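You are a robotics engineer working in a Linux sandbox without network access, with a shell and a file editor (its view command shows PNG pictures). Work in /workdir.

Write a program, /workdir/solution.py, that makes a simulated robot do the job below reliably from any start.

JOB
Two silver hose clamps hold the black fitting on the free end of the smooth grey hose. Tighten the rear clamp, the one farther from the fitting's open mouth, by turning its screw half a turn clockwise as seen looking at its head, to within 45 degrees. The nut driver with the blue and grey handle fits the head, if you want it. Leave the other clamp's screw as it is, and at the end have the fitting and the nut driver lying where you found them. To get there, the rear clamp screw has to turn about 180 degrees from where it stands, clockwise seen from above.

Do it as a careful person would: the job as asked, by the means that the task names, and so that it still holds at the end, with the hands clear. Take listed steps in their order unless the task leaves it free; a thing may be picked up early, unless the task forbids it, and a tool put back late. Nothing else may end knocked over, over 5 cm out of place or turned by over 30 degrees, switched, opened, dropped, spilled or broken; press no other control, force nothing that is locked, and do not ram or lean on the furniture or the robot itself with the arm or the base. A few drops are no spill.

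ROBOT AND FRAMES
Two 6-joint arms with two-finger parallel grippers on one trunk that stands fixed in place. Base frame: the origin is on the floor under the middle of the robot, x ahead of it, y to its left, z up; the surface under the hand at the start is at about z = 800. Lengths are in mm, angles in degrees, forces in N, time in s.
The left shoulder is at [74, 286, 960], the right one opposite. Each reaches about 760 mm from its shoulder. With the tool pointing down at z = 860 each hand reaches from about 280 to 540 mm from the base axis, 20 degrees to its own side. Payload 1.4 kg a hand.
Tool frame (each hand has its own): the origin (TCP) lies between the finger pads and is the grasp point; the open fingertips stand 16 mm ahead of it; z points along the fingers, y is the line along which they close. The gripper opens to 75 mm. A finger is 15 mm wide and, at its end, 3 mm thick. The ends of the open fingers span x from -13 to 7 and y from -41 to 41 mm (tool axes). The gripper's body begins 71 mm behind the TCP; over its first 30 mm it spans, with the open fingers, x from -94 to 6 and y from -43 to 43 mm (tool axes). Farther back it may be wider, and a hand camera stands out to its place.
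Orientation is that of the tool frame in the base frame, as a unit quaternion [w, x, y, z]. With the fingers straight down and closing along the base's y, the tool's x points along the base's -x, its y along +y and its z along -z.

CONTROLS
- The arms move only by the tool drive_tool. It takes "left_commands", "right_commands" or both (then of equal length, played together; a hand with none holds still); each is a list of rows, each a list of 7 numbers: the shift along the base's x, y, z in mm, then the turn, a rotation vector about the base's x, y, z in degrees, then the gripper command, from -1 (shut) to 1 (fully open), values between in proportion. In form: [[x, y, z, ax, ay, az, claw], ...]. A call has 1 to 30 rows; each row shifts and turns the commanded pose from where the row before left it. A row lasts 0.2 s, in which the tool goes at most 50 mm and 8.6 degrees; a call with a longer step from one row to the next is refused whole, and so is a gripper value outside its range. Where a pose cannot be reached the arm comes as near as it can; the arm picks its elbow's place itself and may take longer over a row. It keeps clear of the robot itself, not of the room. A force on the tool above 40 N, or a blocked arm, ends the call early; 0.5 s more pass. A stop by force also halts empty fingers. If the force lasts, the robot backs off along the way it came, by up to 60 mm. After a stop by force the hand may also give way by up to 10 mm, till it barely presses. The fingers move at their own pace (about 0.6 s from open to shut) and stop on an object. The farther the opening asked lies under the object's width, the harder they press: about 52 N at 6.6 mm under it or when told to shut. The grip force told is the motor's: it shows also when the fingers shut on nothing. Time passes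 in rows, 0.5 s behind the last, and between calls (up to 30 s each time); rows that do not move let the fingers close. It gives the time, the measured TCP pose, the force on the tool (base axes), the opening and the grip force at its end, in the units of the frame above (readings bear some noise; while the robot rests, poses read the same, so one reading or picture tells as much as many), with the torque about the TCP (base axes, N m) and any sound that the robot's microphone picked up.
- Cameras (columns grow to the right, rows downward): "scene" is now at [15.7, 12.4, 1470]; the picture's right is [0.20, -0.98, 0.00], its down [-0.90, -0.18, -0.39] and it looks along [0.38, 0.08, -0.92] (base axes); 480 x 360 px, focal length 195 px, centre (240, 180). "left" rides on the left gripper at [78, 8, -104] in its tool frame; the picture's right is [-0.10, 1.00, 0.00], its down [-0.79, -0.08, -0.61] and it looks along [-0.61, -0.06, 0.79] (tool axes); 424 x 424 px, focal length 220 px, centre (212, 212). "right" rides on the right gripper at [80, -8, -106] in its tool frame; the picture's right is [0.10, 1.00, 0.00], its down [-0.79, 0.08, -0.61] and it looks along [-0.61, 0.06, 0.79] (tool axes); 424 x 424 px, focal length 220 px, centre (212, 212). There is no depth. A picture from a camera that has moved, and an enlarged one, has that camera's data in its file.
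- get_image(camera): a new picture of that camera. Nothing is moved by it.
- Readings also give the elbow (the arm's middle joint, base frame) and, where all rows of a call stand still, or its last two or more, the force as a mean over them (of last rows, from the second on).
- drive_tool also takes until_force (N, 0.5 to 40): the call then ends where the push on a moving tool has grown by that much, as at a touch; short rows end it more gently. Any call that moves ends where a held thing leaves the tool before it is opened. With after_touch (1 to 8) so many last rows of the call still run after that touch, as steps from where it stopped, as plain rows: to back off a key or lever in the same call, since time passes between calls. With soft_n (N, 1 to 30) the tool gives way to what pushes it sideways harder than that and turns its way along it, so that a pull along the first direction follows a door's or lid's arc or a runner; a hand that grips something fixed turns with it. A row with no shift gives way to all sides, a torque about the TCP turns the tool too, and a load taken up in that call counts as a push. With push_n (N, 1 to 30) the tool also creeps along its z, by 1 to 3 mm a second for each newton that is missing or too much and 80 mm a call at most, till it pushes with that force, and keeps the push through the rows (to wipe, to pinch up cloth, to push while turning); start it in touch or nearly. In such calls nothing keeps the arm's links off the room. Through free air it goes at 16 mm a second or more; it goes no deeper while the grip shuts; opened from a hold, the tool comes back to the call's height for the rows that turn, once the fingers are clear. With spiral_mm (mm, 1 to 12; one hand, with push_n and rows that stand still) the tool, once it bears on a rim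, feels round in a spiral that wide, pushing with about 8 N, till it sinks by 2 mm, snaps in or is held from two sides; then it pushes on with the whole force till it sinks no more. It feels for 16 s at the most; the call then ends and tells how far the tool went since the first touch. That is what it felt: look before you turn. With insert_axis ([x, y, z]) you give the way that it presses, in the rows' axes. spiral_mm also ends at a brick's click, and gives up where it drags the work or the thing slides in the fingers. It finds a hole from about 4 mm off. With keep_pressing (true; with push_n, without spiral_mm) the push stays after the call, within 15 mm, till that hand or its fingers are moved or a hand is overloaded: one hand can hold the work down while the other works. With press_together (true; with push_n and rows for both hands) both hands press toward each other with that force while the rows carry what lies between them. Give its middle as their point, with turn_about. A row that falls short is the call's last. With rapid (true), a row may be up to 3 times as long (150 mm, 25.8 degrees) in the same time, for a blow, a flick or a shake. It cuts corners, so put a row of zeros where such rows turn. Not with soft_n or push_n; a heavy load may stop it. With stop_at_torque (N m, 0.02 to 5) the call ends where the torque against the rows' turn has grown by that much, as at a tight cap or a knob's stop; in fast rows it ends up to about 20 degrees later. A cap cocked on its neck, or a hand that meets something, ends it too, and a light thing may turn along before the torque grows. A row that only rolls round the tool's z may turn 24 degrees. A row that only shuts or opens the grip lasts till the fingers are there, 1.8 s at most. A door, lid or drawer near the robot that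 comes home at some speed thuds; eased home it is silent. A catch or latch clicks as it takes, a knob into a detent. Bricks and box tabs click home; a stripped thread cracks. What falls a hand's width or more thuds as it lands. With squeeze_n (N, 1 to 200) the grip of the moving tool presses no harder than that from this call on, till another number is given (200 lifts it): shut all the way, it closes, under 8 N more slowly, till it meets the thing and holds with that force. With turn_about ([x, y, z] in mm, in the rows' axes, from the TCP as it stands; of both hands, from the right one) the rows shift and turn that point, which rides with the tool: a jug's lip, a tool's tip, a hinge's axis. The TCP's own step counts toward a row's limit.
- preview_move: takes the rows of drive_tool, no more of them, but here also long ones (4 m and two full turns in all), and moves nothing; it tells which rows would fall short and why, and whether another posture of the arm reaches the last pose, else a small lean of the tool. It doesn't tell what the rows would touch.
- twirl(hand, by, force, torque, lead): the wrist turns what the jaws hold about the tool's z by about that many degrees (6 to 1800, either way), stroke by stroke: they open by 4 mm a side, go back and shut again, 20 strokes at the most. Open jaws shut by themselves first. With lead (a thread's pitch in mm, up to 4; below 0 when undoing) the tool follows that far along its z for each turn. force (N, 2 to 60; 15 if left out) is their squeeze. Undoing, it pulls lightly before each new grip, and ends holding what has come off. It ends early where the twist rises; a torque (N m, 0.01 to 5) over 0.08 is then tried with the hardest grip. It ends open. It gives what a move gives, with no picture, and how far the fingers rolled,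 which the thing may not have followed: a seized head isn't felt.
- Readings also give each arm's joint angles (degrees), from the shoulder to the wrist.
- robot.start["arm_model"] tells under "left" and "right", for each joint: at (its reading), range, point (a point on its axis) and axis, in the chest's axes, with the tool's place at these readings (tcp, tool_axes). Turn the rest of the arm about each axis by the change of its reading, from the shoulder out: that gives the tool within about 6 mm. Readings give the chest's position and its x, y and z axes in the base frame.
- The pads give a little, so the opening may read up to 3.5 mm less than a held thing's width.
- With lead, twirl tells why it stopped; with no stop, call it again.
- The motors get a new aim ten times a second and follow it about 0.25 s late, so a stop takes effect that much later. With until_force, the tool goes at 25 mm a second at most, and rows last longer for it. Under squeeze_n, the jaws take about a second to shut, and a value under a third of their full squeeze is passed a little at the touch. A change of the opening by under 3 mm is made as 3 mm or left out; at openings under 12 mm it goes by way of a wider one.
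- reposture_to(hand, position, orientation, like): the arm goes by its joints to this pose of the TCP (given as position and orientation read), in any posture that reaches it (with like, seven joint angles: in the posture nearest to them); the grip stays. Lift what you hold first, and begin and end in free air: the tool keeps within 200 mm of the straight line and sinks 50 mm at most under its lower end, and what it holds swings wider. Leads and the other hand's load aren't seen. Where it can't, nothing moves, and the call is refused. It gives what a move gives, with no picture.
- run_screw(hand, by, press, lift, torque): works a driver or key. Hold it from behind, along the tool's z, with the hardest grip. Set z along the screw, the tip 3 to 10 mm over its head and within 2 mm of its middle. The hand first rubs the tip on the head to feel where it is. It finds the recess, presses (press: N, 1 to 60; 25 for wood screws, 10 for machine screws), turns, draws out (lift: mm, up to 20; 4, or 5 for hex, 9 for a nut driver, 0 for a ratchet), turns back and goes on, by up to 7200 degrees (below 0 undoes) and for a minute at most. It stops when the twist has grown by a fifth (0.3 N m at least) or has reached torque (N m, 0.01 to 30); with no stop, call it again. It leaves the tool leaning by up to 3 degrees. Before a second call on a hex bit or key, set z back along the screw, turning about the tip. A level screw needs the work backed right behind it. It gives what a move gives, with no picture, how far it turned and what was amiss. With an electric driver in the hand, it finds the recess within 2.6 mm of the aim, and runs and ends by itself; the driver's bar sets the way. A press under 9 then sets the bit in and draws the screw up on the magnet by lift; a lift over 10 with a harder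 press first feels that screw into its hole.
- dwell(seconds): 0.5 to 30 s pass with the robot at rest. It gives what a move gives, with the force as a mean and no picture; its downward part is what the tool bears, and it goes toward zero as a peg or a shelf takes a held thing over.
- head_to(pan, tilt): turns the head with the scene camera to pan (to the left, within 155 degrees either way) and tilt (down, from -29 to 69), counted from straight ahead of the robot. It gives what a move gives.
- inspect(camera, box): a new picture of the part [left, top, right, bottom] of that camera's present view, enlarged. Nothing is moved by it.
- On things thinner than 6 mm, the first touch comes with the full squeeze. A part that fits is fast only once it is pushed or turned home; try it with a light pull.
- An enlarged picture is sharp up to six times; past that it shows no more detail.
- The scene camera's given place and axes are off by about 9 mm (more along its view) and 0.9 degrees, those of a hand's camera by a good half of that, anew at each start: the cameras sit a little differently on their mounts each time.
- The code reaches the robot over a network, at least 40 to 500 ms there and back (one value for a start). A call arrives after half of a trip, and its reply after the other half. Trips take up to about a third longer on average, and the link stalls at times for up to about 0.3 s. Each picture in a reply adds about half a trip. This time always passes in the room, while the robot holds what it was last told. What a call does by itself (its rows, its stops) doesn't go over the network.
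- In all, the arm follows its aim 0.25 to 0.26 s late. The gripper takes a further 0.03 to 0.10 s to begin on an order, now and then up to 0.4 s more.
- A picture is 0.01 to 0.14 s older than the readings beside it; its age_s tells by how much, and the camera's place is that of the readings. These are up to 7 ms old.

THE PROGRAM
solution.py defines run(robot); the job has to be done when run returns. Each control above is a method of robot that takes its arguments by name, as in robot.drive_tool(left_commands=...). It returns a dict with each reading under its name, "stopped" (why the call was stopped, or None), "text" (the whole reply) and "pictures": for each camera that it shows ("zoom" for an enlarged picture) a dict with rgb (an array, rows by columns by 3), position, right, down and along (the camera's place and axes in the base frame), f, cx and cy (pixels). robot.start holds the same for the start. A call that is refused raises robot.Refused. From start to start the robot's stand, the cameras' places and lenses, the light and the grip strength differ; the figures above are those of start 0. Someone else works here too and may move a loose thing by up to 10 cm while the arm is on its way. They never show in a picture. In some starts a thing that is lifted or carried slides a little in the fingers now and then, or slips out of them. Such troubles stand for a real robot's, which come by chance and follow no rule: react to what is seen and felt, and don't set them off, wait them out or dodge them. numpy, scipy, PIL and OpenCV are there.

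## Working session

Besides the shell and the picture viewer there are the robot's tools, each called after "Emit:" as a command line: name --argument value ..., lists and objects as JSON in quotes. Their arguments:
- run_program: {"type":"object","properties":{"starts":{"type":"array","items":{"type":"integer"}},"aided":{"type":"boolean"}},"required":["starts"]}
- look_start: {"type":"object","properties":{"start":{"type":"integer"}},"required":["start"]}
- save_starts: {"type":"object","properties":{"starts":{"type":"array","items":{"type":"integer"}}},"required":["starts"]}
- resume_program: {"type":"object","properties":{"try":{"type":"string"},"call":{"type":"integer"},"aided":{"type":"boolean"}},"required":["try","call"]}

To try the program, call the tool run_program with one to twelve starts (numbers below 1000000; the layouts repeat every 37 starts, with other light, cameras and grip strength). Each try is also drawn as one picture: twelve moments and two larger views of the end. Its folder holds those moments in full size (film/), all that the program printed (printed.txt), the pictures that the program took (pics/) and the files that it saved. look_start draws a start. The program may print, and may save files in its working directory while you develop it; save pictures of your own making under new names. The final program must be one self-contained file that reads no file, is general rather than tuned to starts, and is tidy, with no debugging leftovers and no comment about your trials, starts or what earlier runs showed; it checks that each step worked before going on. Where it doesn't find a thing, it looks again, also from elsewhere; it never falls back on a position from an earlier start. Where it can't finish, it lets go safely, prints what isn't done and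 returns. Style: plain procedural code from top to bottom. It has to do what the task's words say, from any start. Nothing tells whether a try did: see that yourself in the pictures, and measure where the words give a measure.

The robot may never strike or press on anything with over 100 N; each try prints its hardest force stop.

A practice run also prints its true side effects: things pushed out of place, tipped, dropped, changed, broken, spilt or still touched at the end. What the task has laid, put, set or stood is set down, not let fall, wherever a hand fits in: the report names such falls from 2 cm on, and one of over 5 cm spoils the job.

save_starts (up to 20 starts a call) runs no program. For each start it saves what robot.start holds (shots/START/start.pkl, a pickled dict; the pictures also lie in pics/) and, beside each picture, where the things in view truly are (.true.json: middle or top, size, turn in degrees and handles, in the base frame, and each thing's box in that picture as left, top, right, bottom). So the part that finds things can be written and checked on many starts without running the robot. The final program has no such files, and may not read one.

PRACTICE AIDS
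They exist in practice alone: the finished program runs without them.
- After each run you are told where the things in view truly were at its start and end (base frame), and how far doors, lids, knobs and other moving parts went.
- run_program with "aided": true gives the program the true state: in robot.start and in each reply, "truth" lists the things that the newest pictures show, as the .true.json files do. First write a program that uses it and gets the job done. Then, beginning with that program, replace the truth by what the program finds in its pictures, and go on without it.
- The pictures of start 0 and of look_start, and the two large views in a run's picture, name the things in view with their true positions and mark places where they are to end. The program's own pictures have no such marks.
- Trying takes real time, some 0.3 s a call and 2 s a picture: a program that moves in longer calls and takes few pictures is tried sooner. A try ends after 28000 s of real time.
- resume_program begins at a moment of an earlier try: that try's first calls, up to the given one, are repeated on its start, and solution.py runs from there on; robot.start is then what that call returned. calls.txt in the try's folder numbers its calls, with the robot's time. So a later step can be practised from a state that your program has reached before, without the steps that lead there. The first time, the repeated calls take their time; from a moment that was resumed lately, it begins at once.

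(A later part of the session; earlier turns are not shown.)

```bash
cd /workdir; ls runs/004_start0 runs/004_start0/*; cat runs/004_start0/calls.txt; head -c 3000 runs/004_start0/printed.txt; python3 -c "
from PIL import Image
import glob
fs=sorted(glob.glob('runs/004_start0/pics/*.png')); print(fs)
"
```

```text
runs/004_start0/calls.txt
runs/004_start0/film.png
runs/004_start0/printed.txt
runs/004_start0/solution.py

runs/004_start0:
calls.txt
film
film.png
pics
printed.txt
solution.py

runs/004_start0/film:
00_0s.png
01_0s.png
02_0s.png
03_0s.png
04_0s.png
05_0s.png
06_4s.png
07_4s.png
08_4s.png
09_4s.png
10_4s.png
11_4s.png

runs/004_start0/pics:
000_left.json
000_left.png
000_right.json
000_right.png
000_scene.json
000_scene.png
002_zoom.json
002_zoom.png
003_zoom.json
003_zoom.png
004_zoom.json
004_zoom.png
006_right.json
006_right.png
007_zoom.json
007_zoom.png
008_zoom.json
008_zoom.png
1 1.2 s drive_tool
2 1.3 s inspect
3 1.4 s inspect
4 1.6 s inspect
5 4.0 s drive_tool
6 4.1 s get_image
7 4.2 s inspect
8 4.4 s inspect
dict_keys(['stopped', 'text', 't', 'left_position', 'left_orientation', 'left_force', 'left_moment', 'left_width', 'left_finger_force', 'left_joint angles', 'left_elbow', 'right_position', 'right_orientation', 'right_force', 'right_moment', 'right_width', 'right_finger_force', 'right_joint angles', 'right_elbow', 'chest position', 'chest axes', 'head pan, tilt', 'truth', 'pictures', 'arm_model'])
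[{'name': 'rear clamp screw', 'centre': [465.0, -152.0, 835.0], 'moves': 'turns', 'axis': [0.1, -0.23, -0.97], 'pivot': [464.0, -152.0, 838.0], 'now': 0.0, 'shut_open': [0.0, 1980.0]}, {'name': 'cam adapter', 'centre': [478.0, -131.0, 816.0], 'size': [39.0, 36.0, 66.0], 'yaw': -175.0, 'tilt': 104, 'foot_top_z': [790.0, 843.0]}, {'name': 'outlet hose', 'centre': [599.0, -170.0, 851.0], 'corners': [[486.0, -164.0, 828.0], [489.0, -189.0, 834.0], [704.0, -138.0, 869.0], [702.0, -114.0, 866.0]], 'top_z': 869.0}, {'name': 'nut driver', 'centre': [400.0, 262.0, 816.0], 'size': [224.0, 32.0, 32.0], 'yaw': 90.0, 'tilt': 0, 'foot_top_z': [800.0, 832.0]}, {'name': 'timber offcut', 'centre': [690.0, -214.0, 818.0], 'size': [128.0, 36.0, 36.0], 'yaw': 90.0, 'tilt': 0, 'foot_top_z': [800.0, 836.0]}, {'name': 'gauge coupler first cam lever', 'centre': [559.0, 291.0, 818.0], 'handles': [[557.0, 306.0, 818.0]], 'moves': 'turns', 'axis': [0.0, 0.0, 1.0], 'pivot': [565.0, 270.0, 818.0], 'now': 0.0, 'shut_open': [0.0, 125.0]}]
t: 1.2
left_position: [267.2, 51.6, 1023.3]
left_orientation: [0.007, 0.002, 1.0, -0.003]
left_force: [-2.1, 3.0, -3.3]
left_moment: [-0.03, -0.05, -0.05]
left_width: 75.1
left_finger_force: 0.0
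left_joint angles: [44.8, 18.4, 0.0, 73.0, 87.8, 90.3, 44.6]
left_elbow: [133.1, 226.9, 1210.1]
right_position: [343.5, -246.3, 993.9]
right_orientation: [0.002, 0.001, 1.0, 0.004]
right_force: [-0.4, -0.2, -0.4]
right_moment: [-0.02, -0.03, 0.0]
right_width: 75.1
right_finger_force: 0.1
right_joint angles: [9.1, 12.9, 0.0, 87.0, 79.9, 89.7, 9.2]
right_elbow: [138.0, -287.0, 1217.0]
left joints allow a turn about the tool's z of: [0.0, -70.0]
chest position: [-0.1, -0.0, 960.0]
chest axes: [[1.0, 0.0, 0.0], [0.0, 1.0, 0.0], [0.0, 0.0, 1.0]]
head pan, tilt: [11.4, 67.2]
dict_keys([])
12.00 times; it has an f, cx and cy of its own
{'zoom': {'position': array([  15.7,   12.4, 1470. ]), 'right': array([ 0.1985, -0.9801,  0.    ]), 'down': array([-0.9034, -0.1829, -0.3877]), 'along': array([ 0.38  ,  0.077 , -0.9218]), 'f': 2340.9, 'cx': -468.0, 'cy': 612.0, 'age_s': 0.015, 'rgb': (360, 480, 3)}}
6.00 times; it has an f, cx and cy of its own
{'zoom': {'position': array([  15.7,   12.4, 1470. ]), 'right': array([ 0.1985, -0.9801,  0.    ]), 'down': array([-0.9034, -0.183 , -0.3877]), 'along': array([ 0.38  ,  0.077 , -0.9218]), 'f': 1170.4, 'cx': 498.0, 'cy': 396.0, 'age_s': 0.022, 'rgb': (360, 480, 3)}}
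4.00 times; it has an f, cx and cy of its own
{'zoom': {'position': array([  15.7,   12.4, 1470. ]), 'right': array([ 0.1985, -0.9801,  0.    ]), 'down': array([-0['runs/004_start0/pics/000_left.png', 'runs/004_start0/pics/000_right.png', 'runs/004_start0/pics/000_scene.png', 'runs/004_start0/pics/002_zoom.png', 'runs/004_start0/pics/003_zoom.png', 'runs/004_start0/pics/004_zoom.png', 'runs/004_start0/pics/006_right.png', 'runs/004_start0/pics/007_zoom.png', 'runs/004_start0/pics/008_zoom.png']
```

View /workdir/runs/004_start0/film.png

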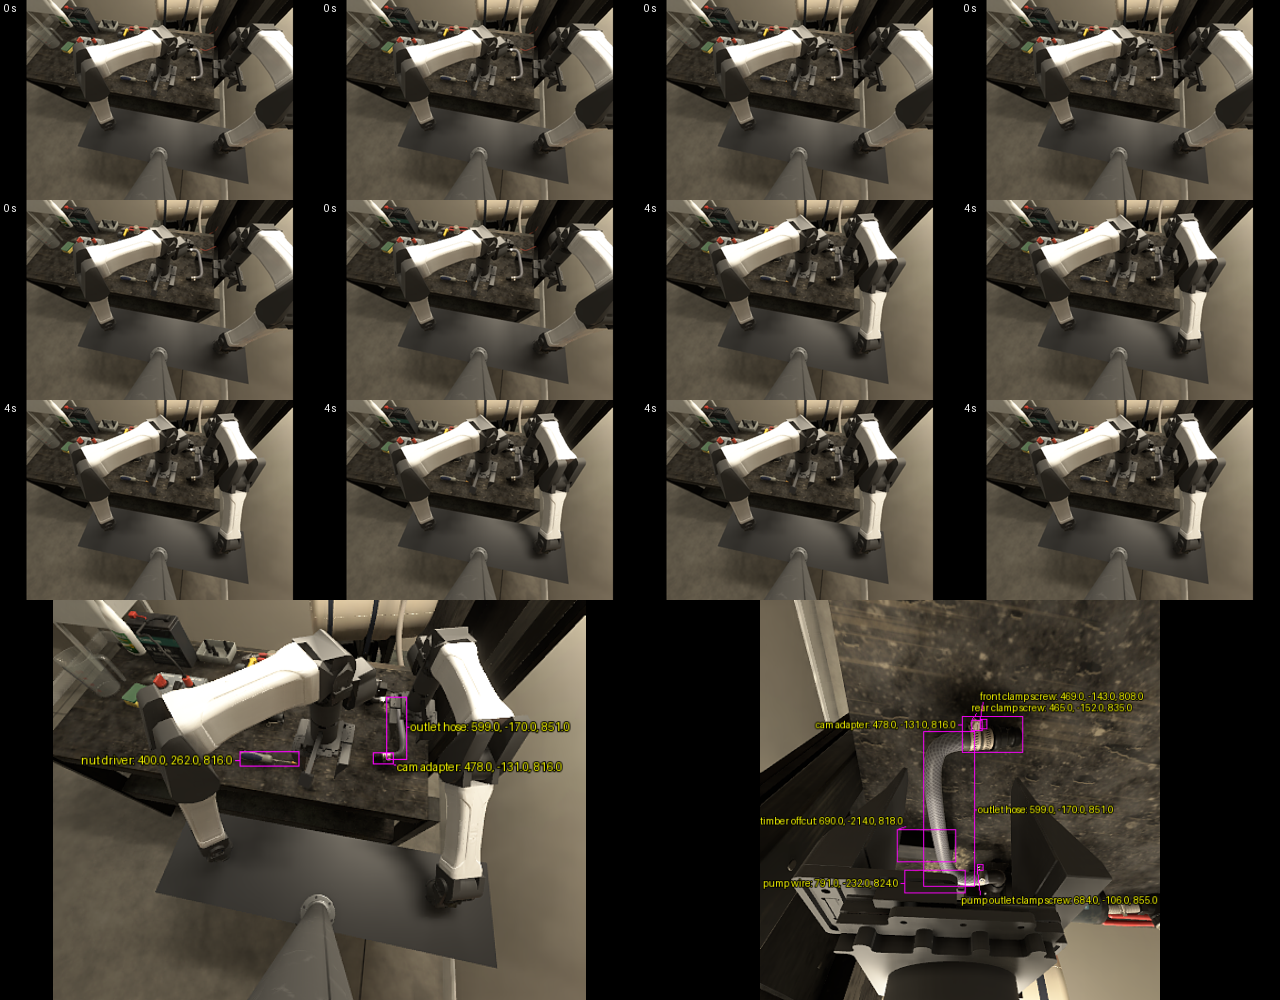

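```bash
cd /workdir; cat > mont.py <<'E'
import sys
from PIL import Image, ImageDraw
def mont(fs,out,cols=3,h=424):
    ims=[Image.open(f).convert('RGB') if isinstance(f,str) else Image.fromarray(f) for f in fs]
    ims=[i.resize((int(i.width*h/i.height),h),Image.LANCZOS) for i in ims]
    w=max(i.width for i in ims); rows=(len(ims)+cols-1)//cols
    M=Image.new('RGB',(w*cols,h*rows))
    for k,i in enumerate(ims):
        if isinstance(fs[k],str): ImageDraw.Draw(i).text((3,3),fs[k].replace('runs/','').replace('/pics',''),fill=(255,255,0))
        M.paste(i,((k%cols)*w,(k//cols)*h))
    M.save(out)
if __name__=='__main__':
    mont(sys.argv[4:],sys.argv[1],int(sys.argv[2]),int(sys.argv[3]))
E
python3 mont.py /tmp/m.png 3 424 runs/004_start0/pics/00[2-8]_*.png
```

```text
(no output)
```

View /tmp/m.png

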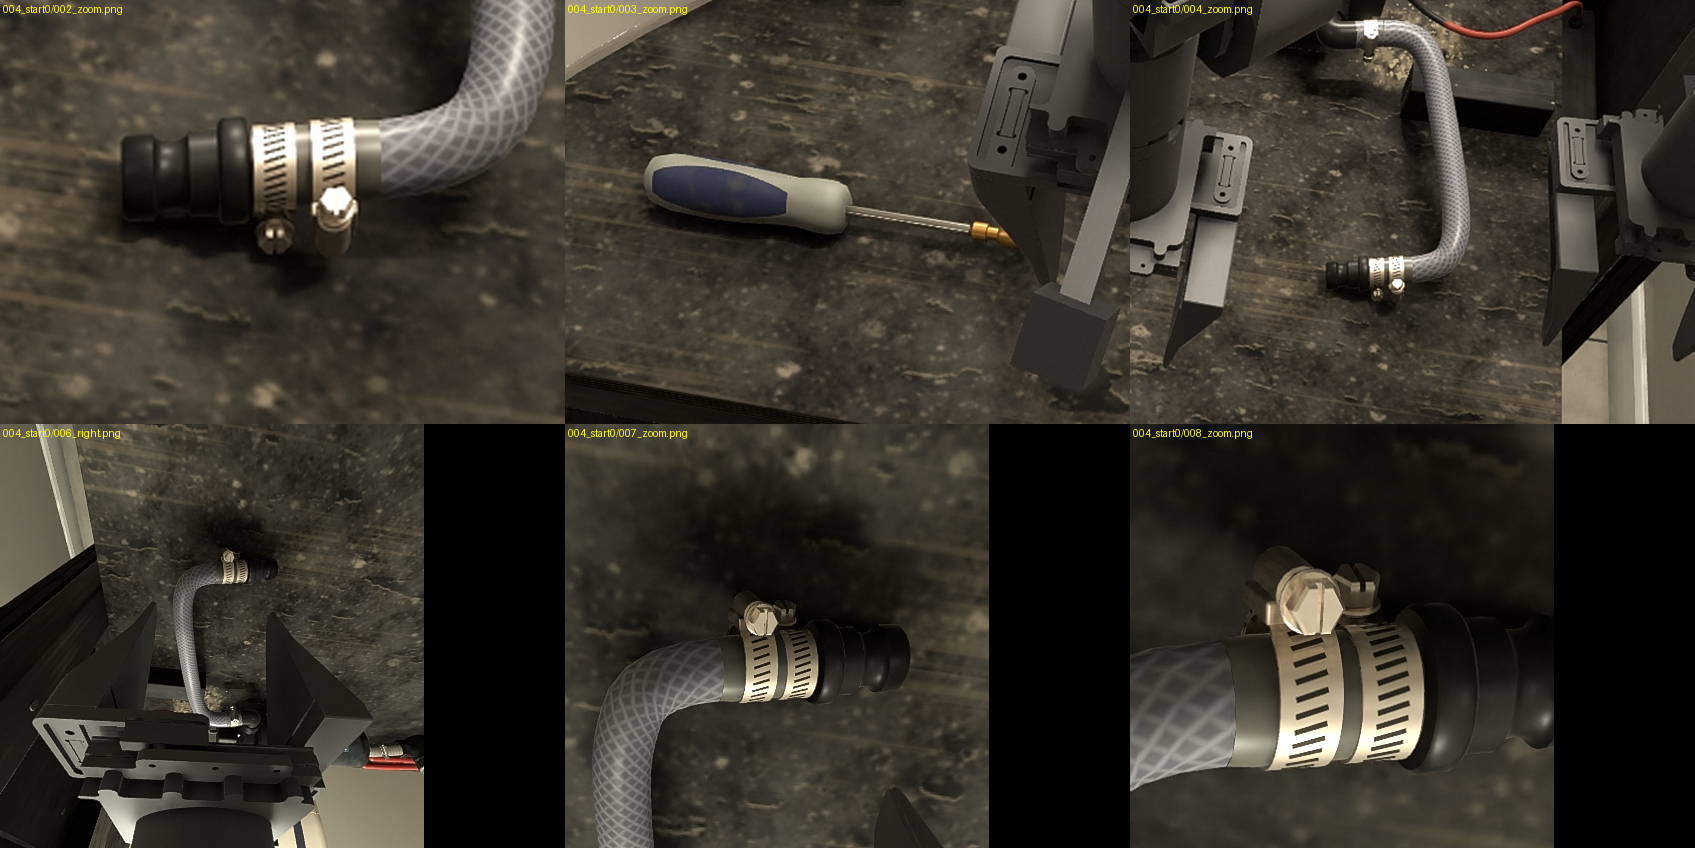

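```bash
cd /workdir; cat > lib.py <<'E'
import numpy as np, pickle
from scipy.spatial.transform import Rotation as Rot
np.set_printoptions(precision=2, suppress=True, linewidth=170)
def unit(v): v=np.array(v,float); return v/np.linalg.norm(v)
def proj(p, X):
    d = np.array(X, float) - p['position']
    z = d @ p['along']
    return np.stack([p['cx'] + p['f'] * (d @ p['right']) / z, p['cy'] + p['f'] * (d @ p['down']) / z],-1)
def pose(r,h):
    q=r[h+'_orientation']
    return np.array(r[h+'_position'],float), Rot.from_quat([q[1],q[2],q[3],q[0]]).as_matrix()
def frame(z,y):
    z=unit(z); y=np.array(y,float); y=unit(y-(y@z)*z); return np.stack([np.cross(y,z),y,z],1)
def rz(a): return Rot.from_euler('z',a,degrees=True).as_matrix()
def rows(dp,dR,g,step=25,astep=6):
    rv=Rot.from_matrix(dR).as_rotvec(degrees=True)
    n=int(max(1,np.ceil(np.linalg.norm(dp)/step),np.ceil(np.linalg.norm(rv)/astep)))
    n=min(n,30)
    return [[*map(float,dp/n),*map(float,rv/n),float(g)]]*n
S={}
def go(robot,h,P,R,g,n=1,verbose=True,**kw):
    for i in range(n):
        p,Rc=pose(S['r'],h)
        S['r']=robot.drive_tool(**{h+'_commands':rows(np.array(P)-p,R@Rc.T,g,**kw)})
        p,Rc=pose(S['r'],h)
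        if verbose: print('go',h,np.array(P),'err',p-P,Rot.from_matrix(Rc@R.T).as_rotvec(degrees=True),'F',S['r'][h+'_force'],S['r']['stopped'],[l for l in S['r']['text'].split('\n') if 'reach' in l or 'allow' in l])
    return S['r']
def zoom(robot,cam,u,h):
    W,H=(480,360) if cam=='scene' else (424,424)
    v=h*H/W
    u=np.clip(u,[h,v],[W-h,H-v])
    return robot.inspect(camera=cam,box=[int(u[0]-h),int(u[1]-v),int(u[0]-h)+int(2*h),int(u[1]-v)+int(2*v)])['pictures']['zoom']
E
cat > body.py <<'E'
def run(robot):
    S['r']=robot.start
    T = {t['name']: t for t in robot.start['truth']}
    s=np.array(T['rear clamp screw']['pivot']); a=unit(T['rear clamp screw']['axis'])
    R=frame(a,[0,1,0])
    go(robot,'right',s-a*80,R,1,n=3)
    p=robot.get_image(camera='right')['pictures']['right']
    zoom(robot,'right',proj(p,s),35)
    go(robot,'right',s-a*40,R,-0.6,n=3)
    p=robot.get_image(camera='right')['pictures']['right']
    zoom(robot,'right',proj(p,s),35)
    zoom(robot,'right',[212,200],70)
    go(robot,'right',s-a*40,R,-1,n=1)
    zoom(robot,'right',[212,200],70)
    zoom(robot,'right',[212,190],35)
    # left camera from the side
    Rl=frame([0.2,-0.7,-0.6],[1,0,0])
    go(robot,'left',s+[-40,130,80],Rl,1,n=2)
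    p=robot.get_image(camera='left')['pictures']['left']
    zoom(robot,'left',proj(p,s+[0,0,20]),70)
    zoom(robot,'left',proj(p,s+[0,0,10]),35)
    print(S['r']['text'])
E
cat lib.py body.py > solution.py
```

```text
(no output)
```

Emit:
run_program --starts '[3]' --aided true

```text
start 3: the program ran to its end; ended at 13 s after 19 calls; force stops 0; side effects: none; picture: runs/005_start3/film.png
truly, at the start (base frame, mm): rear clamp screw middle [415.0, -102.0, 835.0], turned to 0.0 degrees (shut 0.0, open 1980.0); front clamp screw middle [419.0, -93.0, 808.0], turned to 0.0 degrees (shut 0.0, open 720.0); cam adapter middle [428.0, -81.0, 816.0], turned -174.0 degrees; nut driver middle [350.0, 312.0, 816.0], turned 90.0 degrees; outlet hose middle [549.0, -120.0, 851.0]; gauge coupler first cam lever middle [509.0, 341.0, 818.0], turned to 0.0 degrees (shut 0.0, open 125.0); gauge coupler middle [532.0, 390.0, 827.0], turned -177.0 degrees; test valve lever middle [516.0, 415.0, 845.0], turned to 0.0 degrees (shut 0.0, open 90.0); timber offcut middle [640.0, -164.0, 818.0], turned 90.0 degrees
truly, at the end (base frame, mm): rear clamp screw middle [415.0, -102.0, 835.0], turned to 0.0 degrees (shut 0.0, open 1980.0); cam adapter middle [428.0, -81.0, 816.0], turned -174.0 degrees; front clamp screw middle [419.0, -93.0, 808.0], turned to 0.0 degrees (shut 0.0, open 720.0); outlet hose middle [549.0, -120.0, 851.0]; pump outlet clamp screw middle [634.0, -56.0, 855.0], turned to 630.0 degrees (shut 0.0, open 720.0); timber offcut middle [640.0, -164.0, 818.0], turned 90.0 degrees; nut driver middle [350.0, 312.0, 816.0], turned 90.0 degrees; pump wire middle [741.0, -182.0, 824.0]
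truly, parts that move: rear clamp screw turns from 0 (shut) to 1980 (open) degrees: 0 at the start, 0 to 0 on the way, 0 at the end; front clamp screw turns from 0 (shut) to 720 (open) degrees: 0 at the start, 0 to 0 on the way, 0 at the end; gauge coupler first cam lever turns from 0 (shut) to 125 (open) degrees: 0 at the start, 0 to 0 on the way, 0 at the end; test valve lever turns from 0 (shut) to 90 (open) degrees: 0 at the start, 0 to 0 on the way, 0 at the end; pump outlet clamp screw turns from 0 (shut) to 720 (open) degrees: 630 at the start, 630 to 630 on the way, 630 at the end
go right [406.02 -83.63 915.45] err [ 0.28 -0.87  2.25] [ 0.63  0.23 -0.  ] F [-8.0, -6.2, -2.8] None ["right joints allow a turn about the tool's z of: [80.0, -100.0]"]
go right [406.02 -83.63 915.45] err [1.18 0.63 2.15] [ 0.27 -0.44  0.17] F [4.1, 2.2, 1.7] None ["right joints allow a turn about the tool's z of: [80.0, -90.0]"]
go right [406.02 -83.63 915.45] err [-0.42  0.43  0.65] [ 0.06 -0.27 -0.32] F [0.7, -0.6, 1.0] None ["right joints allow a turn about the tool's z of: [80.0, -90.0]"]
go right [410.01 -92.82 876.73] err [-2.51  2.32  0.37] [-0.07 -0.11  0.  ] F [-0.6, 0.5, 1.9] None ["right joints allow a turn about the tool's z of: [80.0, -160.0]"]
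go right [410.01 -92.82 876.73] err [-1.61 -0.38 -1.43] [-0.18  0.23 -0.04] F [-3.3, -1.7, 0.7] None ["right joints allow a turn about the tool's z of: [80.0, -160.0]"]
go right [410.01 -92.82 876.73] err [-0.01  0.42 -2.13] [-0.29  0.34 -0.06] F [-9.1, -4.6, -1.2] None ["right joints allow a turn about the tool's z of: [80.0, -160.0]"]
go right [410.01 -92.82 876.73] err [ 0.79 -0.48 -5.23] [-0.2   0.28  0.41] F [2.5, 3.3, -0.3] None ["right joints allow a turn about the tool's z of: [80.0, -160.0]"]
go left [374.  28. 918.] err [-0.4 -2.5  5.7] [-0.34 -0.26  0.26] F [-0.6, -0.8, 2.3] None ["left joints allow a turn about the tool's z of: [80.0, -160.0]"]
go left [374.  28. 918.] err [0.  0.5 0. ] [ 0.25 -0.13  0.08] F [0.2, -1.2, 3.6] None ["left joints allow a turn about the tool's z of: [70.0, -160.0]"]
t: 12.7
left_position: [374.0, 28.5, 918.0]
left_orientation: [0.362, 0.608, 0.671, -0.223]
left_force: [0.2, -1.2, 3.6]
left_moment: [0.05, 0.08, 0.05]
left_width: 74.9
left_finger_force: 0.0
left_joint angles: [32.5, 7.2, 0.0, 122.3, 8.2, 59.4, -39.9]
left_elbow: [105.1, 270.9, 1222.0]
right_position: [410.8, -93.5, 871.6]
right_orientation: [0.049, 0.002, 0.992, -0.117]
right_force: [2.6, 1.8, 0.9]
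right_moment: [0.02, 0.0, -0.04]
right_width: 0.0
right_finger_force: 40.9
right_joint angles: [33.0, 44.5, 0.0, 67.8, 70.4, 104.3, 33.6]
right_elbow: [232.2, -187.8, 1148.1]
left joints allow a turn about the tool's z of: [70.0, -160.0]
chest position: [-0.0, 0.1, 960.1]
chest axes: [[1.0, 0.0, 0.0], [0.0, 1.0, 0.0], [0.0, 0.0, 1.0]]
head pan, tilt: [-7.0, 62.7]
```

```bash
cd /workdir; python3 mont.py /tmp/m.png 4 424 runs/005_start3/pics/00[1-9]_*.png runs/005_start3/pics/01*.png
```

```text
(no output)
```

View /tmp/m.png

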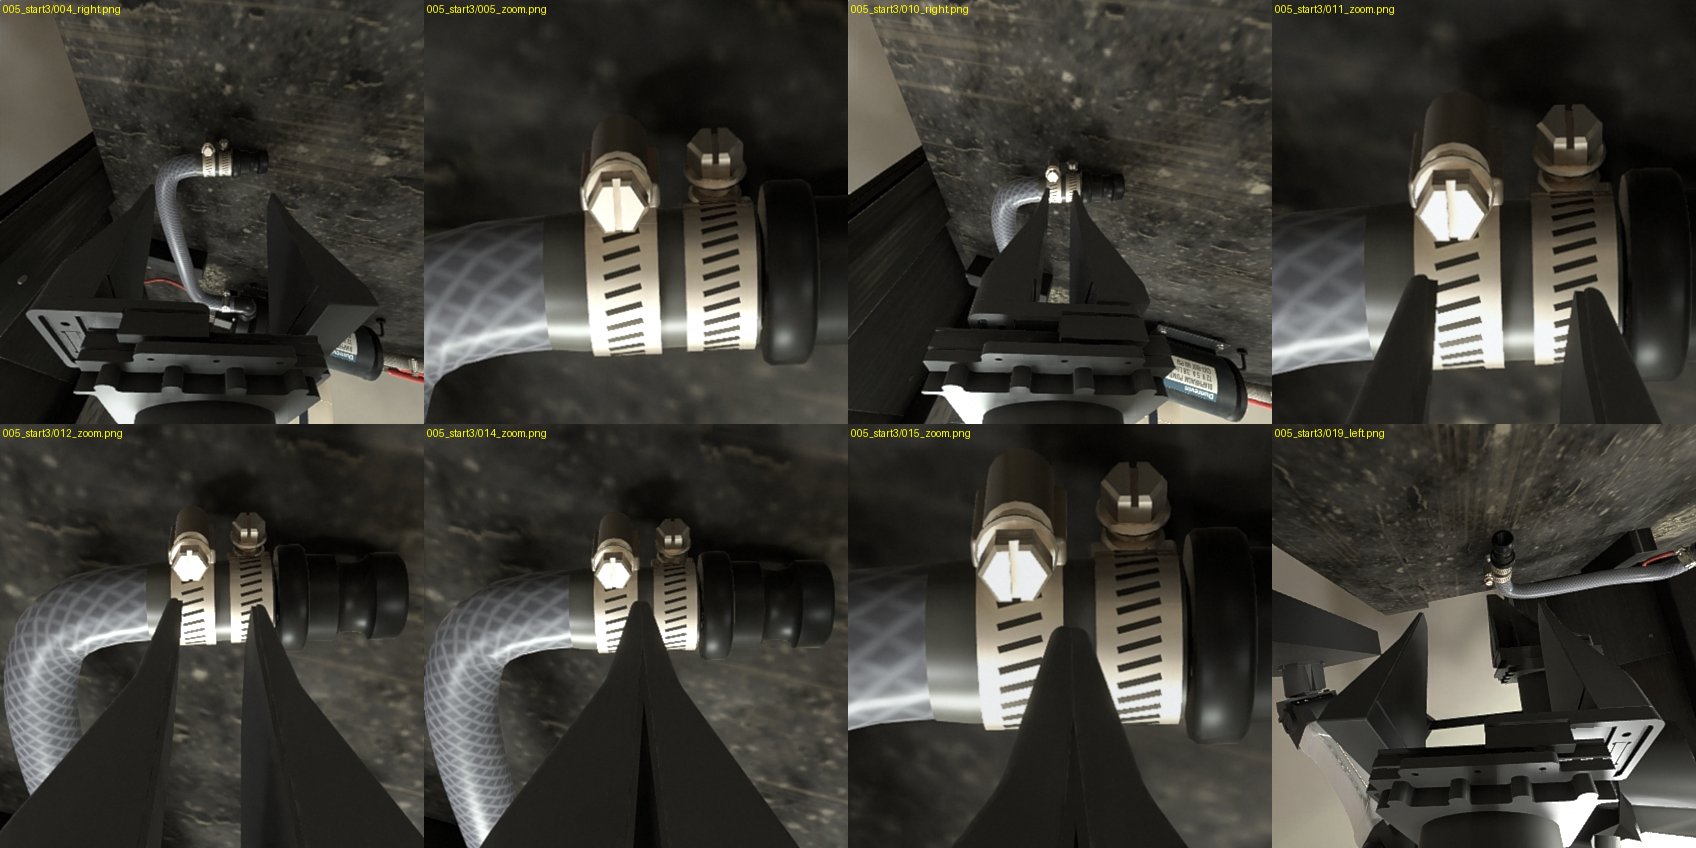

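```bash
cd /workdir; python3 mont.py /tmp/m.png 2 700 runs/005_start3/pics/02*.png; ls runs/005_start3/pics/; cat runs/005_start3/calls.txt | tr '\n' ';'
```

```text
000_left.json
000_left.png
000_right.json
000_right.png
000_scene.json
000_scene.png
004_right.json
004_right.png
005_zoom.json
005_zoom.png
010_right.json
010_right.png
011_zoom.json
011_zoom.png
012_zoom.json
012_zoom.png
014_zoom.json
014_zoom.png
015_zoom.json
015_zoom.png
019_left.json
019_left.png
020_zoom.json
020_zoom.png
021_zoom.json
021_zoom.png
1 2.0 s drive_tool;2 2.7 s drive_tool;3 3.5 s drive_tool;4 3.5 s get_image;5 3.6 s inspect;6 5.1 s drive_tool;7 5.8 s drive_tool;8 6.6 s drive_tool;9 6.6 s get_image;10 6.7 s inspect;11 6.8 s inspect;12 8.1 s drive_tool;13 8.1 s inspect;14 8.2 s inspect;15 12.0 s drive_tool;16 12.7 s drive_tool;17 12.8 s get_image;18 12.9 s inspect;19 12.9 s inspect;
```

View /tmp/m.png

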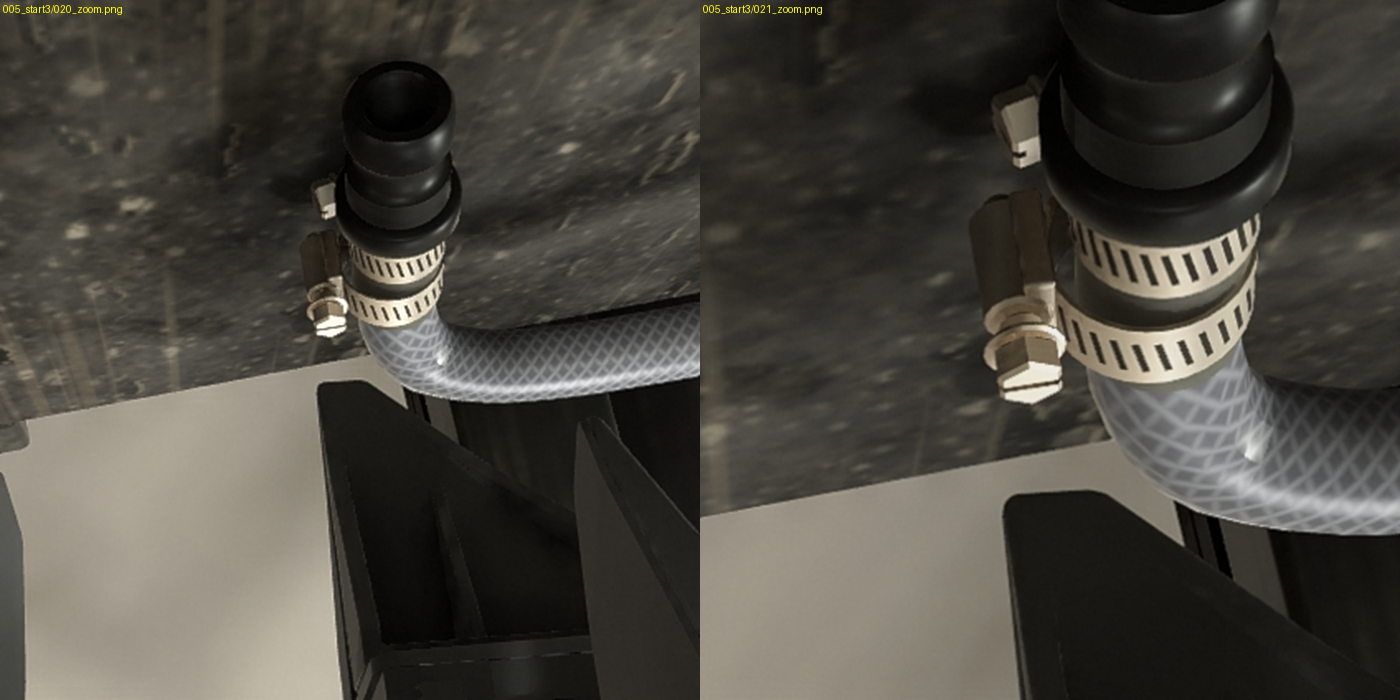

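```bash
cd /workdir; cat > vw.py <<'E'
import json,numpy as np,cv2
from PIL import Image, ImageDraw
def load(f):
    f=f.replace('.png','')
    p={k:(np.array(v) if isinstance(v,list) else v) for k,v in json.load(open(f+'.json')).items()}
    p['rgb']=np.array(Image.open(f+'.png').convert('RGB')); return p
def crop(rgb,box,s=4,gamma=1.0,grid=20):
    x0,y0,x1,y1=box
    a=(255*(rgb/255.)**gamma).astype(np.uint8)
    im=Image.fromarray(a).crop(box).resize(((x1-x0)*s,(y1-y0)*s),Image.BICUBIC)
    d=ImageDraw.Draw(im)
    if grid:
        for x in range(-(-x0//grid)*grid,x1,grid):
            d.text(((x-x0+.5)*s+2,2),str(x),fill=(0,255,255))
            for y in range(-(-y0//grid)*grid,y1,grid):
                X,Y=(x-x0+.5)*s,(y-y0+.5)*s
                d.line([X-3,Y,X+3,Y],fill=(0,255,255)); d.line([X,Y-3,X,Y+3],fill=(0,255,255))
        for y in range(-(-y0//grid)*grid,y1,grid): d.text((2,(y-y0+.5)*s+2),str(y),fill=(0,255,255))
    return np.array(im)
def save(ims,out='/tmp/m.png',cols=None):
    cols=cols or len(ims)
    h=max(i.shape[0] for i in ims); w=max(i.shape[1] for i in ims)
    rows=-(-len(ims)//cols)
    M=np.zeros((h*rows,w*cols,3),np.uint8)
    for k,i in enumerate(ims):
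        if i.ndim==2: i=np.stack([i]*3,-1)
        M[(k//cols)*h:(k//cols)*h+i.shape[0],(k%cols)*w:(k%cols)*w+i.shape[1]]=i
    Image.fromarray(M).save(out)
E
python3 -c "
from vw import *
d='runs/005_start3/pics/'
for n in ('005','011','015','021'): print(open(d+n+'_zoom.json').read())
save([crop(load(d+'005_zoom')['rgb'],(130,110,260,250),4),crop(load(d+'015_zoom')['rgb'],(110,70,260,230),4),crop(load(d+'021_zoom')['rgb'],(150,170,280,330),4,.7)])
"
```

```text
{"position": [316.1, -66.0, 1013.1], "right": [-0.0683, 0.9696, -0.2351], "down": [0.7222, 0.2107, 0.6588], "along": [0.6883, -0.1247, -0.7147], "f": 1333.4, "cx": 218.1, "cy": 569.4, "age_s": 0.045}
{"position": [321.5, -75.0, 971.9], "right": [-0.0746, 0.9677, -0.241], "down": [0.7283, 0.218, 0.6496], "along": [0.6811, -0.127, -0.721], "f": 1333.4, "cx": 224.1, "cy": 424.0, "age_s": 0.022}
{"position": [321.9, -76.6, 968.9], "right": [-0.0806, 0.9677, -0.239], "down": [0.7256, 0.2213, 0.6515], "along": [0.6833, -0.1209, -0.72], "f": 1333.4, "cx": 212.0, "cy": 345.3, "age_s": 0.042}
{"position": [361.2, 160.1, 926.8], "right": [0.972, 0.097, 0.2139], "down": [-0.2072, -0.0751, 0.9754], "along": [0.1107, -0.9924, -0.0529], "f": 1333.4, "cx": 169.6, "cy": 551.2, "age_s": 0.014}
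```

View /tmp/m.png

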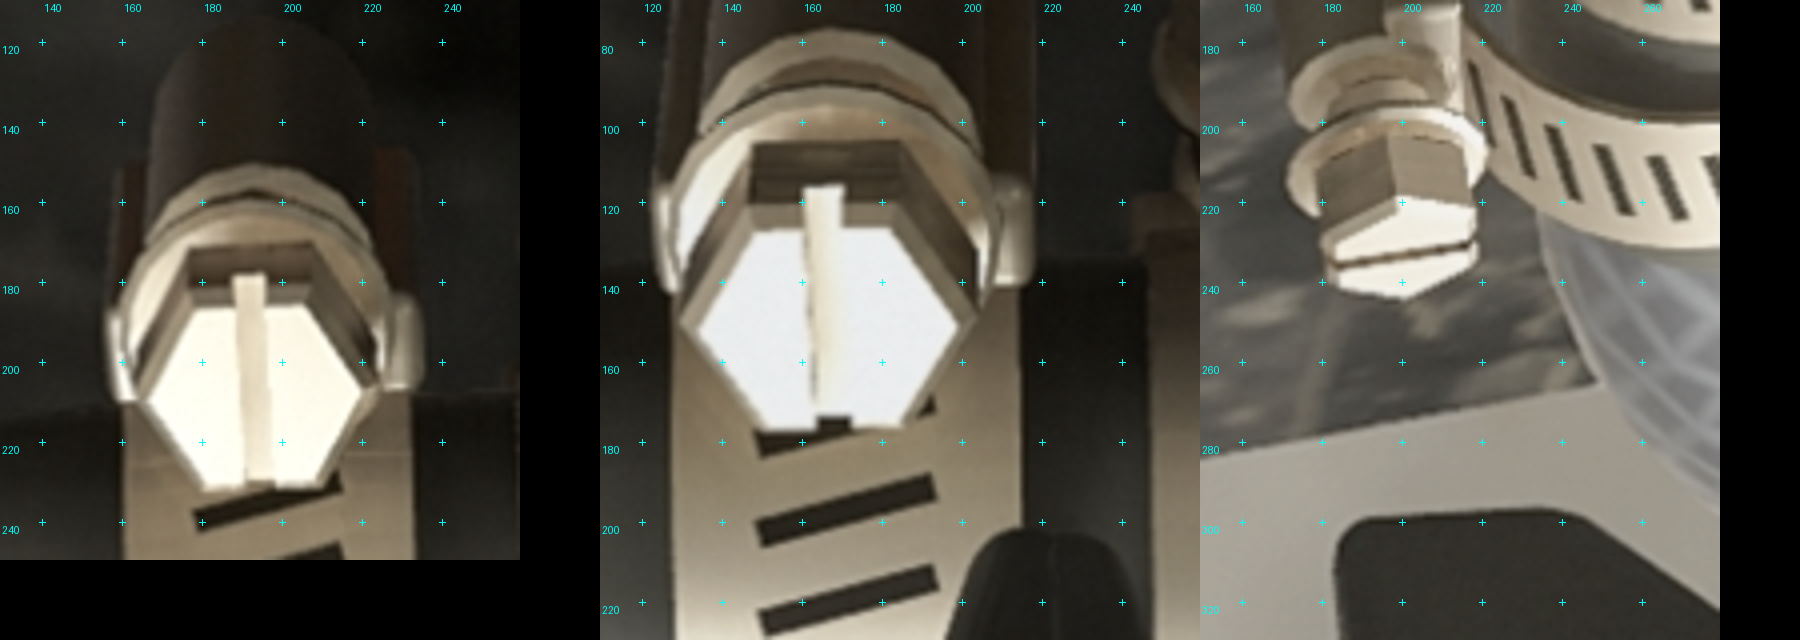

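```bash
cd /workdir; cat > body.py <<'E'
def look(robot,s):
    z=zoom(robot,'right',[212,190],35)
    p=robot.get_image(camera='left')['pictures']['left']
    zoom(robot,'left',[219,167],35)
def run(robot):
    S['r']=robot.get_image(camera='right')
    print(S['r']['text'])
    S['r']=robot.dwell(seconds=0.5)
    p,R=pose(S['r'],'right')
    H=p+R@[-1.2,-6.2,37.3]
    print('H',H)
    R2=R@rz(-30)
    go(robot,'right',H-R2@[0,0,28],R2,-0.6,n=3)
    look(robot,H)
    go(robot,'right',H-R2@[0,0,18],R2,-0.6,n=2)
    look(robot,H)
E
cat lib.py body.py > solution.py
```

```text
(no output)
```

Emit:
resume_program --try "005_start3" --call 19 --aided true

```text
start 3: the program ran to its end; ended at 19 s after 13 calls; force stops 0; side effects: none; picture: runs/006_start3/film.png
truly, at the start (base frame, mm): rear clamp screw middle [415.0, -102.0, 835.0], turned to 0.0 degrees (shut 0.0, open 1980.0); front clamp screw middle [419.0, -93.0, 808.0], turned to 0.0 degrees (shut 0.0, open 720.0); cam adapter middle [428.0, -81.0, 816.0], turned -174.0 degrees; nut driver middle [350.0, 312.0, 816.0], turned 90.0 degrees; outlet hose middle [549.0, -120.0, 851.0]; gauge coupler first cam lever middle [509.0, 341.0, 818.0], turned to 0.0 degrees (shut 0.0, open 125.0); gauge coupler middle [532.0, 390.0, 827.0], turned -177.0 degrees; test valve lever middle [516.0, 415.0, 845.0], turned to 0.0 degrees (shut 0.0, open 90.0); timber offcut middle [640.0, -164.0, 818.0], turned 90.0 degrees
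truly, at the end (base frame, mm): rear clamp screw middle [415.0, -102.0, 835.0], turned to 0.0 degrees (shut 0.0, open 1980.0); cam adapter middle [428.0, -81.0, 816.0], turned -175.0 degrees; front clamp screw middle [419.0, -93.0, 808.0], turned to 0.0 degrees (shut 0.0, open 720.0); outlet hose middle [549.0, -120.0, 851.0]; pump outlet clamp screw middle [634.0, -56.0, 855.0], turned to 630.0 degrees (shut 0.0, open 720.0); timber offcut middle [640.0, -164.0, 818.0], turned 90.0 degrees; pump wire middle [741.0, -182.0, 824.0]; nut driver middle [350.0, 312.0, 816.0], turned 90.0 degrees; gauge coupler middle [532.0, 390.0, 827.0], turned -177.0 degrees
truly, parts that move: rear clamp screw turns from 0 (shut) to 1980 (open) degrees: 0 at the start, 0 to 0 on the way, 0 at the end; front clamp screw turns from 0 (shut) to 720 (open) degrees: 0 at the start, 0 to 0 on the way, 0 at the end; gauge coupler first cam lever turns from 0 (shut) to 125 (open) degrees: 0 at the start, 0 to 0 on the way, 0 at the end; test valve lever turns from 0 (shut) to 90 (open) degrees: 0 at the start, 0 to 0 on the way, 0 at the end; pump outlet clamp screw turns from 0 (shut) to 720 (open) degrees: 630 at the start, 630 to 630 on the way, 630 at the end
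taken
H [ 415.59 -108.19  837.05]
go right [ 412.88 -101.68  864.15] err [ 2.52 -1.42  9.55] [ 0.46 -0.93 -0.8 ] F [-0.7, -0.7, 1.3] None ["right joints allow a turn about the tool's z of: [110.0, -40.0]"]
go right [ 412.88 -101.68  864.15] err [ 0.12  0.28 -0.85] [-0.06  0.05  0.48] F [-5.0, -3.0, 1.0] None ["right joints allow a turn about the tool's z of: [110.0, -30.0]"]
go right [ 412.88 -101.68  864.15] err [-0.18 -0.42 -1.95] [-0.08  0.15  0.36] F [-3.7, -1.4, -0.5] None ["right joints allow a turn about the tool's z of: [110.0, -30.0]"]
go right [ 413.85 -104.01  854.48] err [0.25 0.81 2.72] [-0.03 -0.    0.01] F [-1.0, 0.0, 1.5] None ["right joints allow a turn about the tool's z of: [110.0, -30.0]"]
go right [ 413.85 -104.01  854.48] err [0.45 1.21 0.22] [-0.03 -0.    0.01] F [-0.4, -0.9, 0.9] None ["right joints allow a turn about the tool's z of: [110.0, -30.0]"]
```

```bash
cd /workdir; ls runs/006_start3/pics; cat runs/006_start3/calls.txt | tr '\n' ';'; python3 mont.py /tmp/m.png 3 500 $(ls runs/006_start3/pics/*.png | tail -6)
```

```text
022_zoom.json
022_zoom.png
023_right.json
023_right.png
029_zoom.json
029_zoom.png
030_left.json
030_left.png
031_zoom.json
031_zoom.png
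034_zoom.json
034_zoom.png
035_left.json
035_left.png
036_zoom.json
036_zoom.png
1 2.0 s drive_tool;2 2.7 s drive_tool;3 3.5 s drive_tool;4 3.5 s get_image;5 3.6 s inspect;6 5.1 s drive_tool;7 5.8 s drive_tool;8 6.6 s drive_tool;9 6.6 s get_image;10 6.7 s inspect;11 6.8 s inspect;12 8.1 s drive_tool;13 8.1 s inspect;14 8.2 s inspect;15 12.0 s drive_tool;16 12.7 s drive_tool;17 12.8 s get_image;18 12.9 s inspect;19 12.9 s inspect;20 13.0 s get_image;21 14.1 s dwell;22 15.8 s drive_tool;23 16.6 s drive_tool;24 17.4 s drive_tool;25 17.4 s inspect;26 17.5 s get_image;27 17.6 s inspect;28 18.3 s drive_tool;29 19.1 s drive_tool;30 19.1 s inspect;31 19.2 s get_image;32 19.3 s inspect;
```

View /tmp/m.png

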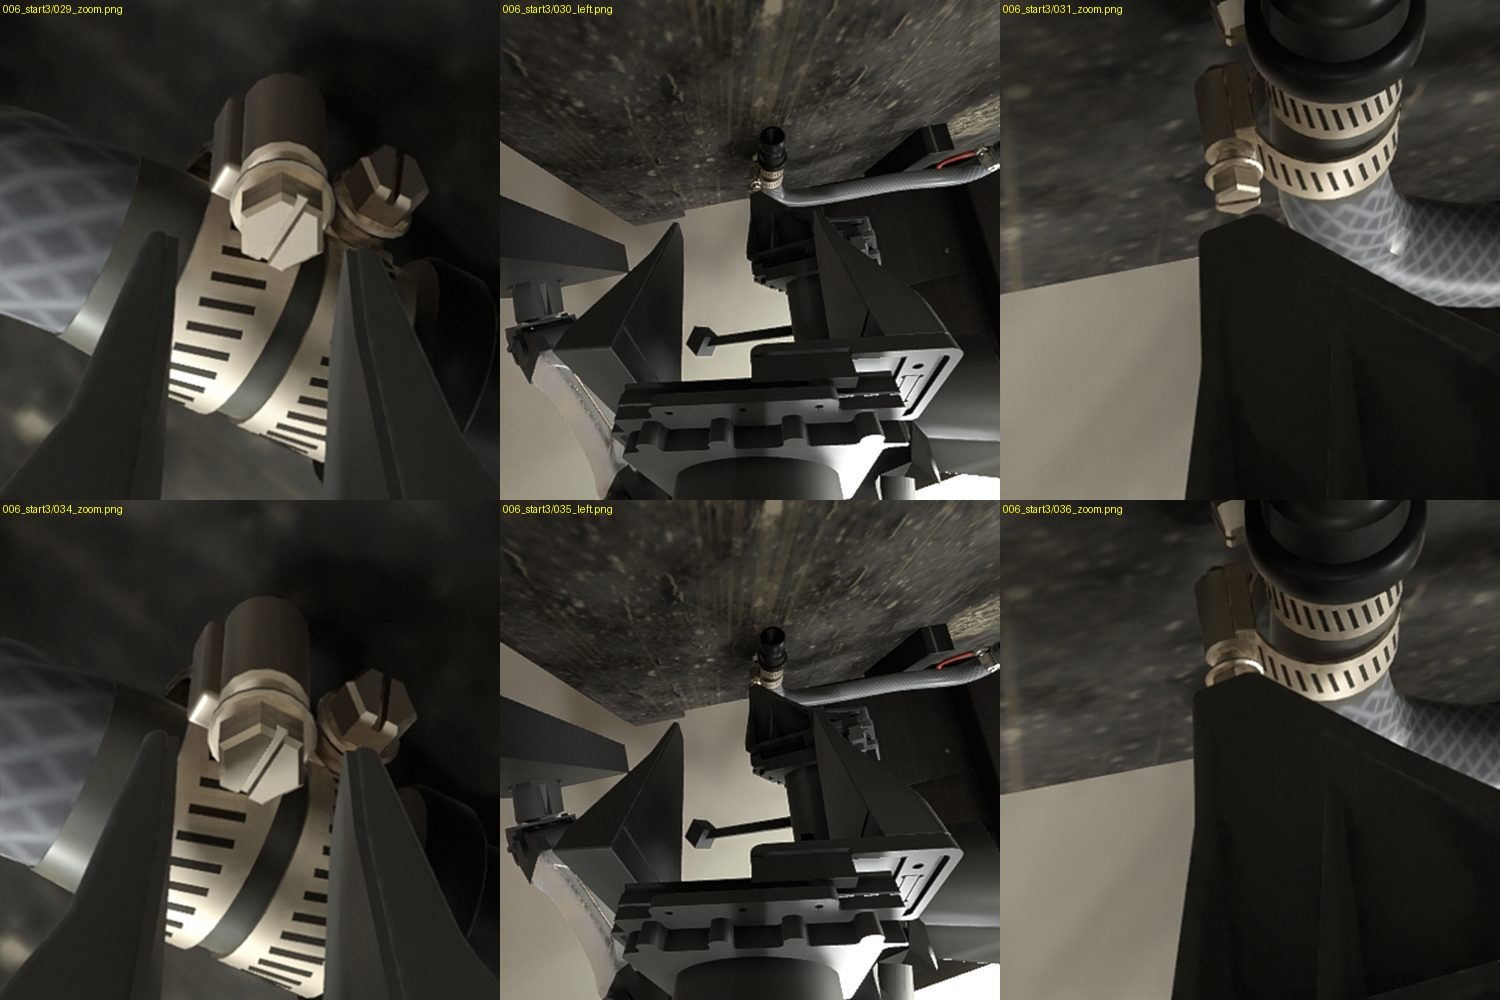

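```bash
cd /workdir; cat > body.py <<'E'
def look(robot):
    z=zoom(robot,'right',[212,190],35)
    zoom(robot,'left',[219,167],35)
def rep(r):
    S['r']=r
    print(r['t'],r['right_position'],r['right_force'],r['right_moment'],r['right_width'],r['right_finger_force'],r['stopped'],[(t['name'][:5],t['centre'],t.get('now'),t.get('yaw')) for t in r.get('truth',[]) if t['name'] in('rear clamp screw','cam adapter')])
def run(robot):
    S['r']=robot.dwell(seconds=0.5)
    p,R=pose(S['r'],'right')
    go(robot,'right',p+R@[1,0,6],R,-0.6,n=1)
    look(robot)
    rep(robot.drive_tool(right_commands=[[0,0,0,0,0,0,-1]]*3))
    look(robot)
    p,R=pose(S['r'],'right')
    for k in range(3):
        rep(robot.drive_tool(right_commands=[[0,0,0,*(R[:,2]*4),-1]]*5))
        look(robot)
    rep(robot.drive_tool(right_commands=[[0,0,0,0,0,0,-0.6]]*3))
    look(robot)
E
cat lib.py body.py > solution.py
```

```text
(no output)
```

Emit:
resume_program --try "006_start3" --call 32 --aided true

```text
start 3: the program ran to its end; ended at 29 s after 19 calls; force stops 0; side effects: adapter is still touched; picture: runs/007_start3/film.png
truly, at the start (base frame, mm): rear clamp screw middle [415.0, -102.0, 835.0], turned to 0.0 degrees (shut 0.0, open 1980.0); front clamp screw middle [419.0, -93.0, 808.0], turned to 0.0 degrees (shut 0.0, open 720.0); cam adapter middle [428.0, -81.0, 816.0], turned -174.0 degrees; nut driver middle [350.0, 312.0, 816.0], turned 90.0 degrees; outlet hose middle [549.0, -120.0, 851.0]; gauge coupler first cam lever middle [509.0, 341.0, 818.0], turned to 0.0 degrees (shut 0.0, open 125.0); gauge coupler middle [532.0, 390.0, 827.0], turned -177.0 degrees; test valve lever middle [516.0, 415.0, 845.0], turned to 0.0 degrees (shut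 0.0, open 90.0); timber offcut middle [640.0, -164.0, 818.0], turned 90.0 degrees
truly, at the end (base frame, mm): rear clamp screw middle [415.0, -100.0, 835.0], turned to 34.5 degrees (shut 0.0, open 1980.0); front clamp screw middle [420.0, -91.0, 808.0], turned to 0.0 degrees (shut 0.0, open 720.0); cam adapter middle [429.0, -79.0, 816.0], turned -176.0 degrees; outlet hose middle [549.0, -119.0, 851.0]; pump outlet clamp screw middle [634.0, -56.0, 855.0], turned to 630.0 degrees (shut 0.0, open 720.0); timber offcut middle [640.0, -164.0, 818.0], turned 90.0 degrees; nut driver middle [350.0, 312.0, 816.0], turned 90.0 degrees; pump wire middle [741.0, -182.0, 824.0]
truly, parts that move: rear clamp screw turns from 0 (shut) to 1980 (open) degrees: 0 at the start, 0 to 34.5 on the way, 34.5 at the end; front clamp screw turns from 0 (shut) to 720 (open) degrees: 0 at the start, 0 to 0 on the way, 0 at the end; gauge coupler first cam lever turns from 0 (shut) to 125 (open) degrees: 0 at the start, 0 to 0 on the way, 0 at the end; test valve lever turns from 0 (shut) to 90 (open) degrees: 0 at the start, 0 to 0 on the way, 0 at the end; pump outlet clamp screw turns from 0 (shut) to 720 (open) degrees: 630 at the start, 630 to 630 on the way, 630 at the end
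go right [ 414.11 -104.69  848.93] err [-1.11  0.89 -1.13] [-0.17  0.19 -0.03] F [-2.4, -1.2, 1.8] None ["right joints allow a turn about the tool's z of: [110.0, -30.0]"]
22.6 [413.1, -104.1, 845.6] [3.8, 3.9, 1.6] [-0.01, 0.02, -0.01] 7.3 52.8 None [('rear ', [414.0, -101.0, 834.0], -0.0, None), ('cam a', [427.0, -80.0, 816.0], None, -174.0)]
24.3 [413.0, -105.0, 843.9] [5.8, 4.0, 1.7] [0.21, 0.08, 0.01] 6.9 53.3 None [('rear ', [414.0, -102.0, 832.0], 7.0, None), ('cam a', [428.0, -80.0, 815.0], None, -173.0)]
26.0 [412.7, -104.8, 843.8] [6.1, 3.8, 1.4] [0.12, 0.03, 0.09] 6.6 53.1 None [('rear ', [414.0, -102.0, 832.0], 15.3, None), ('cam a', [428.0, -80.0, 815.0], None, -173.0)]
27.8 [413.2, -103.8, 844.0] [4.1, 2.3, 1.9] [0.11, -0.01, 0.12] 6.6 52.8 None [('rear ', [414.0, -102.0, 833.0], 34.4, None), ('cam a', [428.0, -80.0, 816.0], None, -174.0)]
29.3 [411.9, -105.0, 842.5] [1.8, 1.3, 0.1] [0.05, 0.06, 0.05] 14.5 0.1 None [('rear ', [415.0, -100.0, 835.0], 34.5, None), ('cam a', [429.0, -79.0, 816.0], None, -176.0)]
```

```bash
cd /workdir; python3 mont.py /tmp/m.png 6 320 $(ls runs/007_start3/pics/*zoom.png | tail -12)
```

```text
(no output)
```

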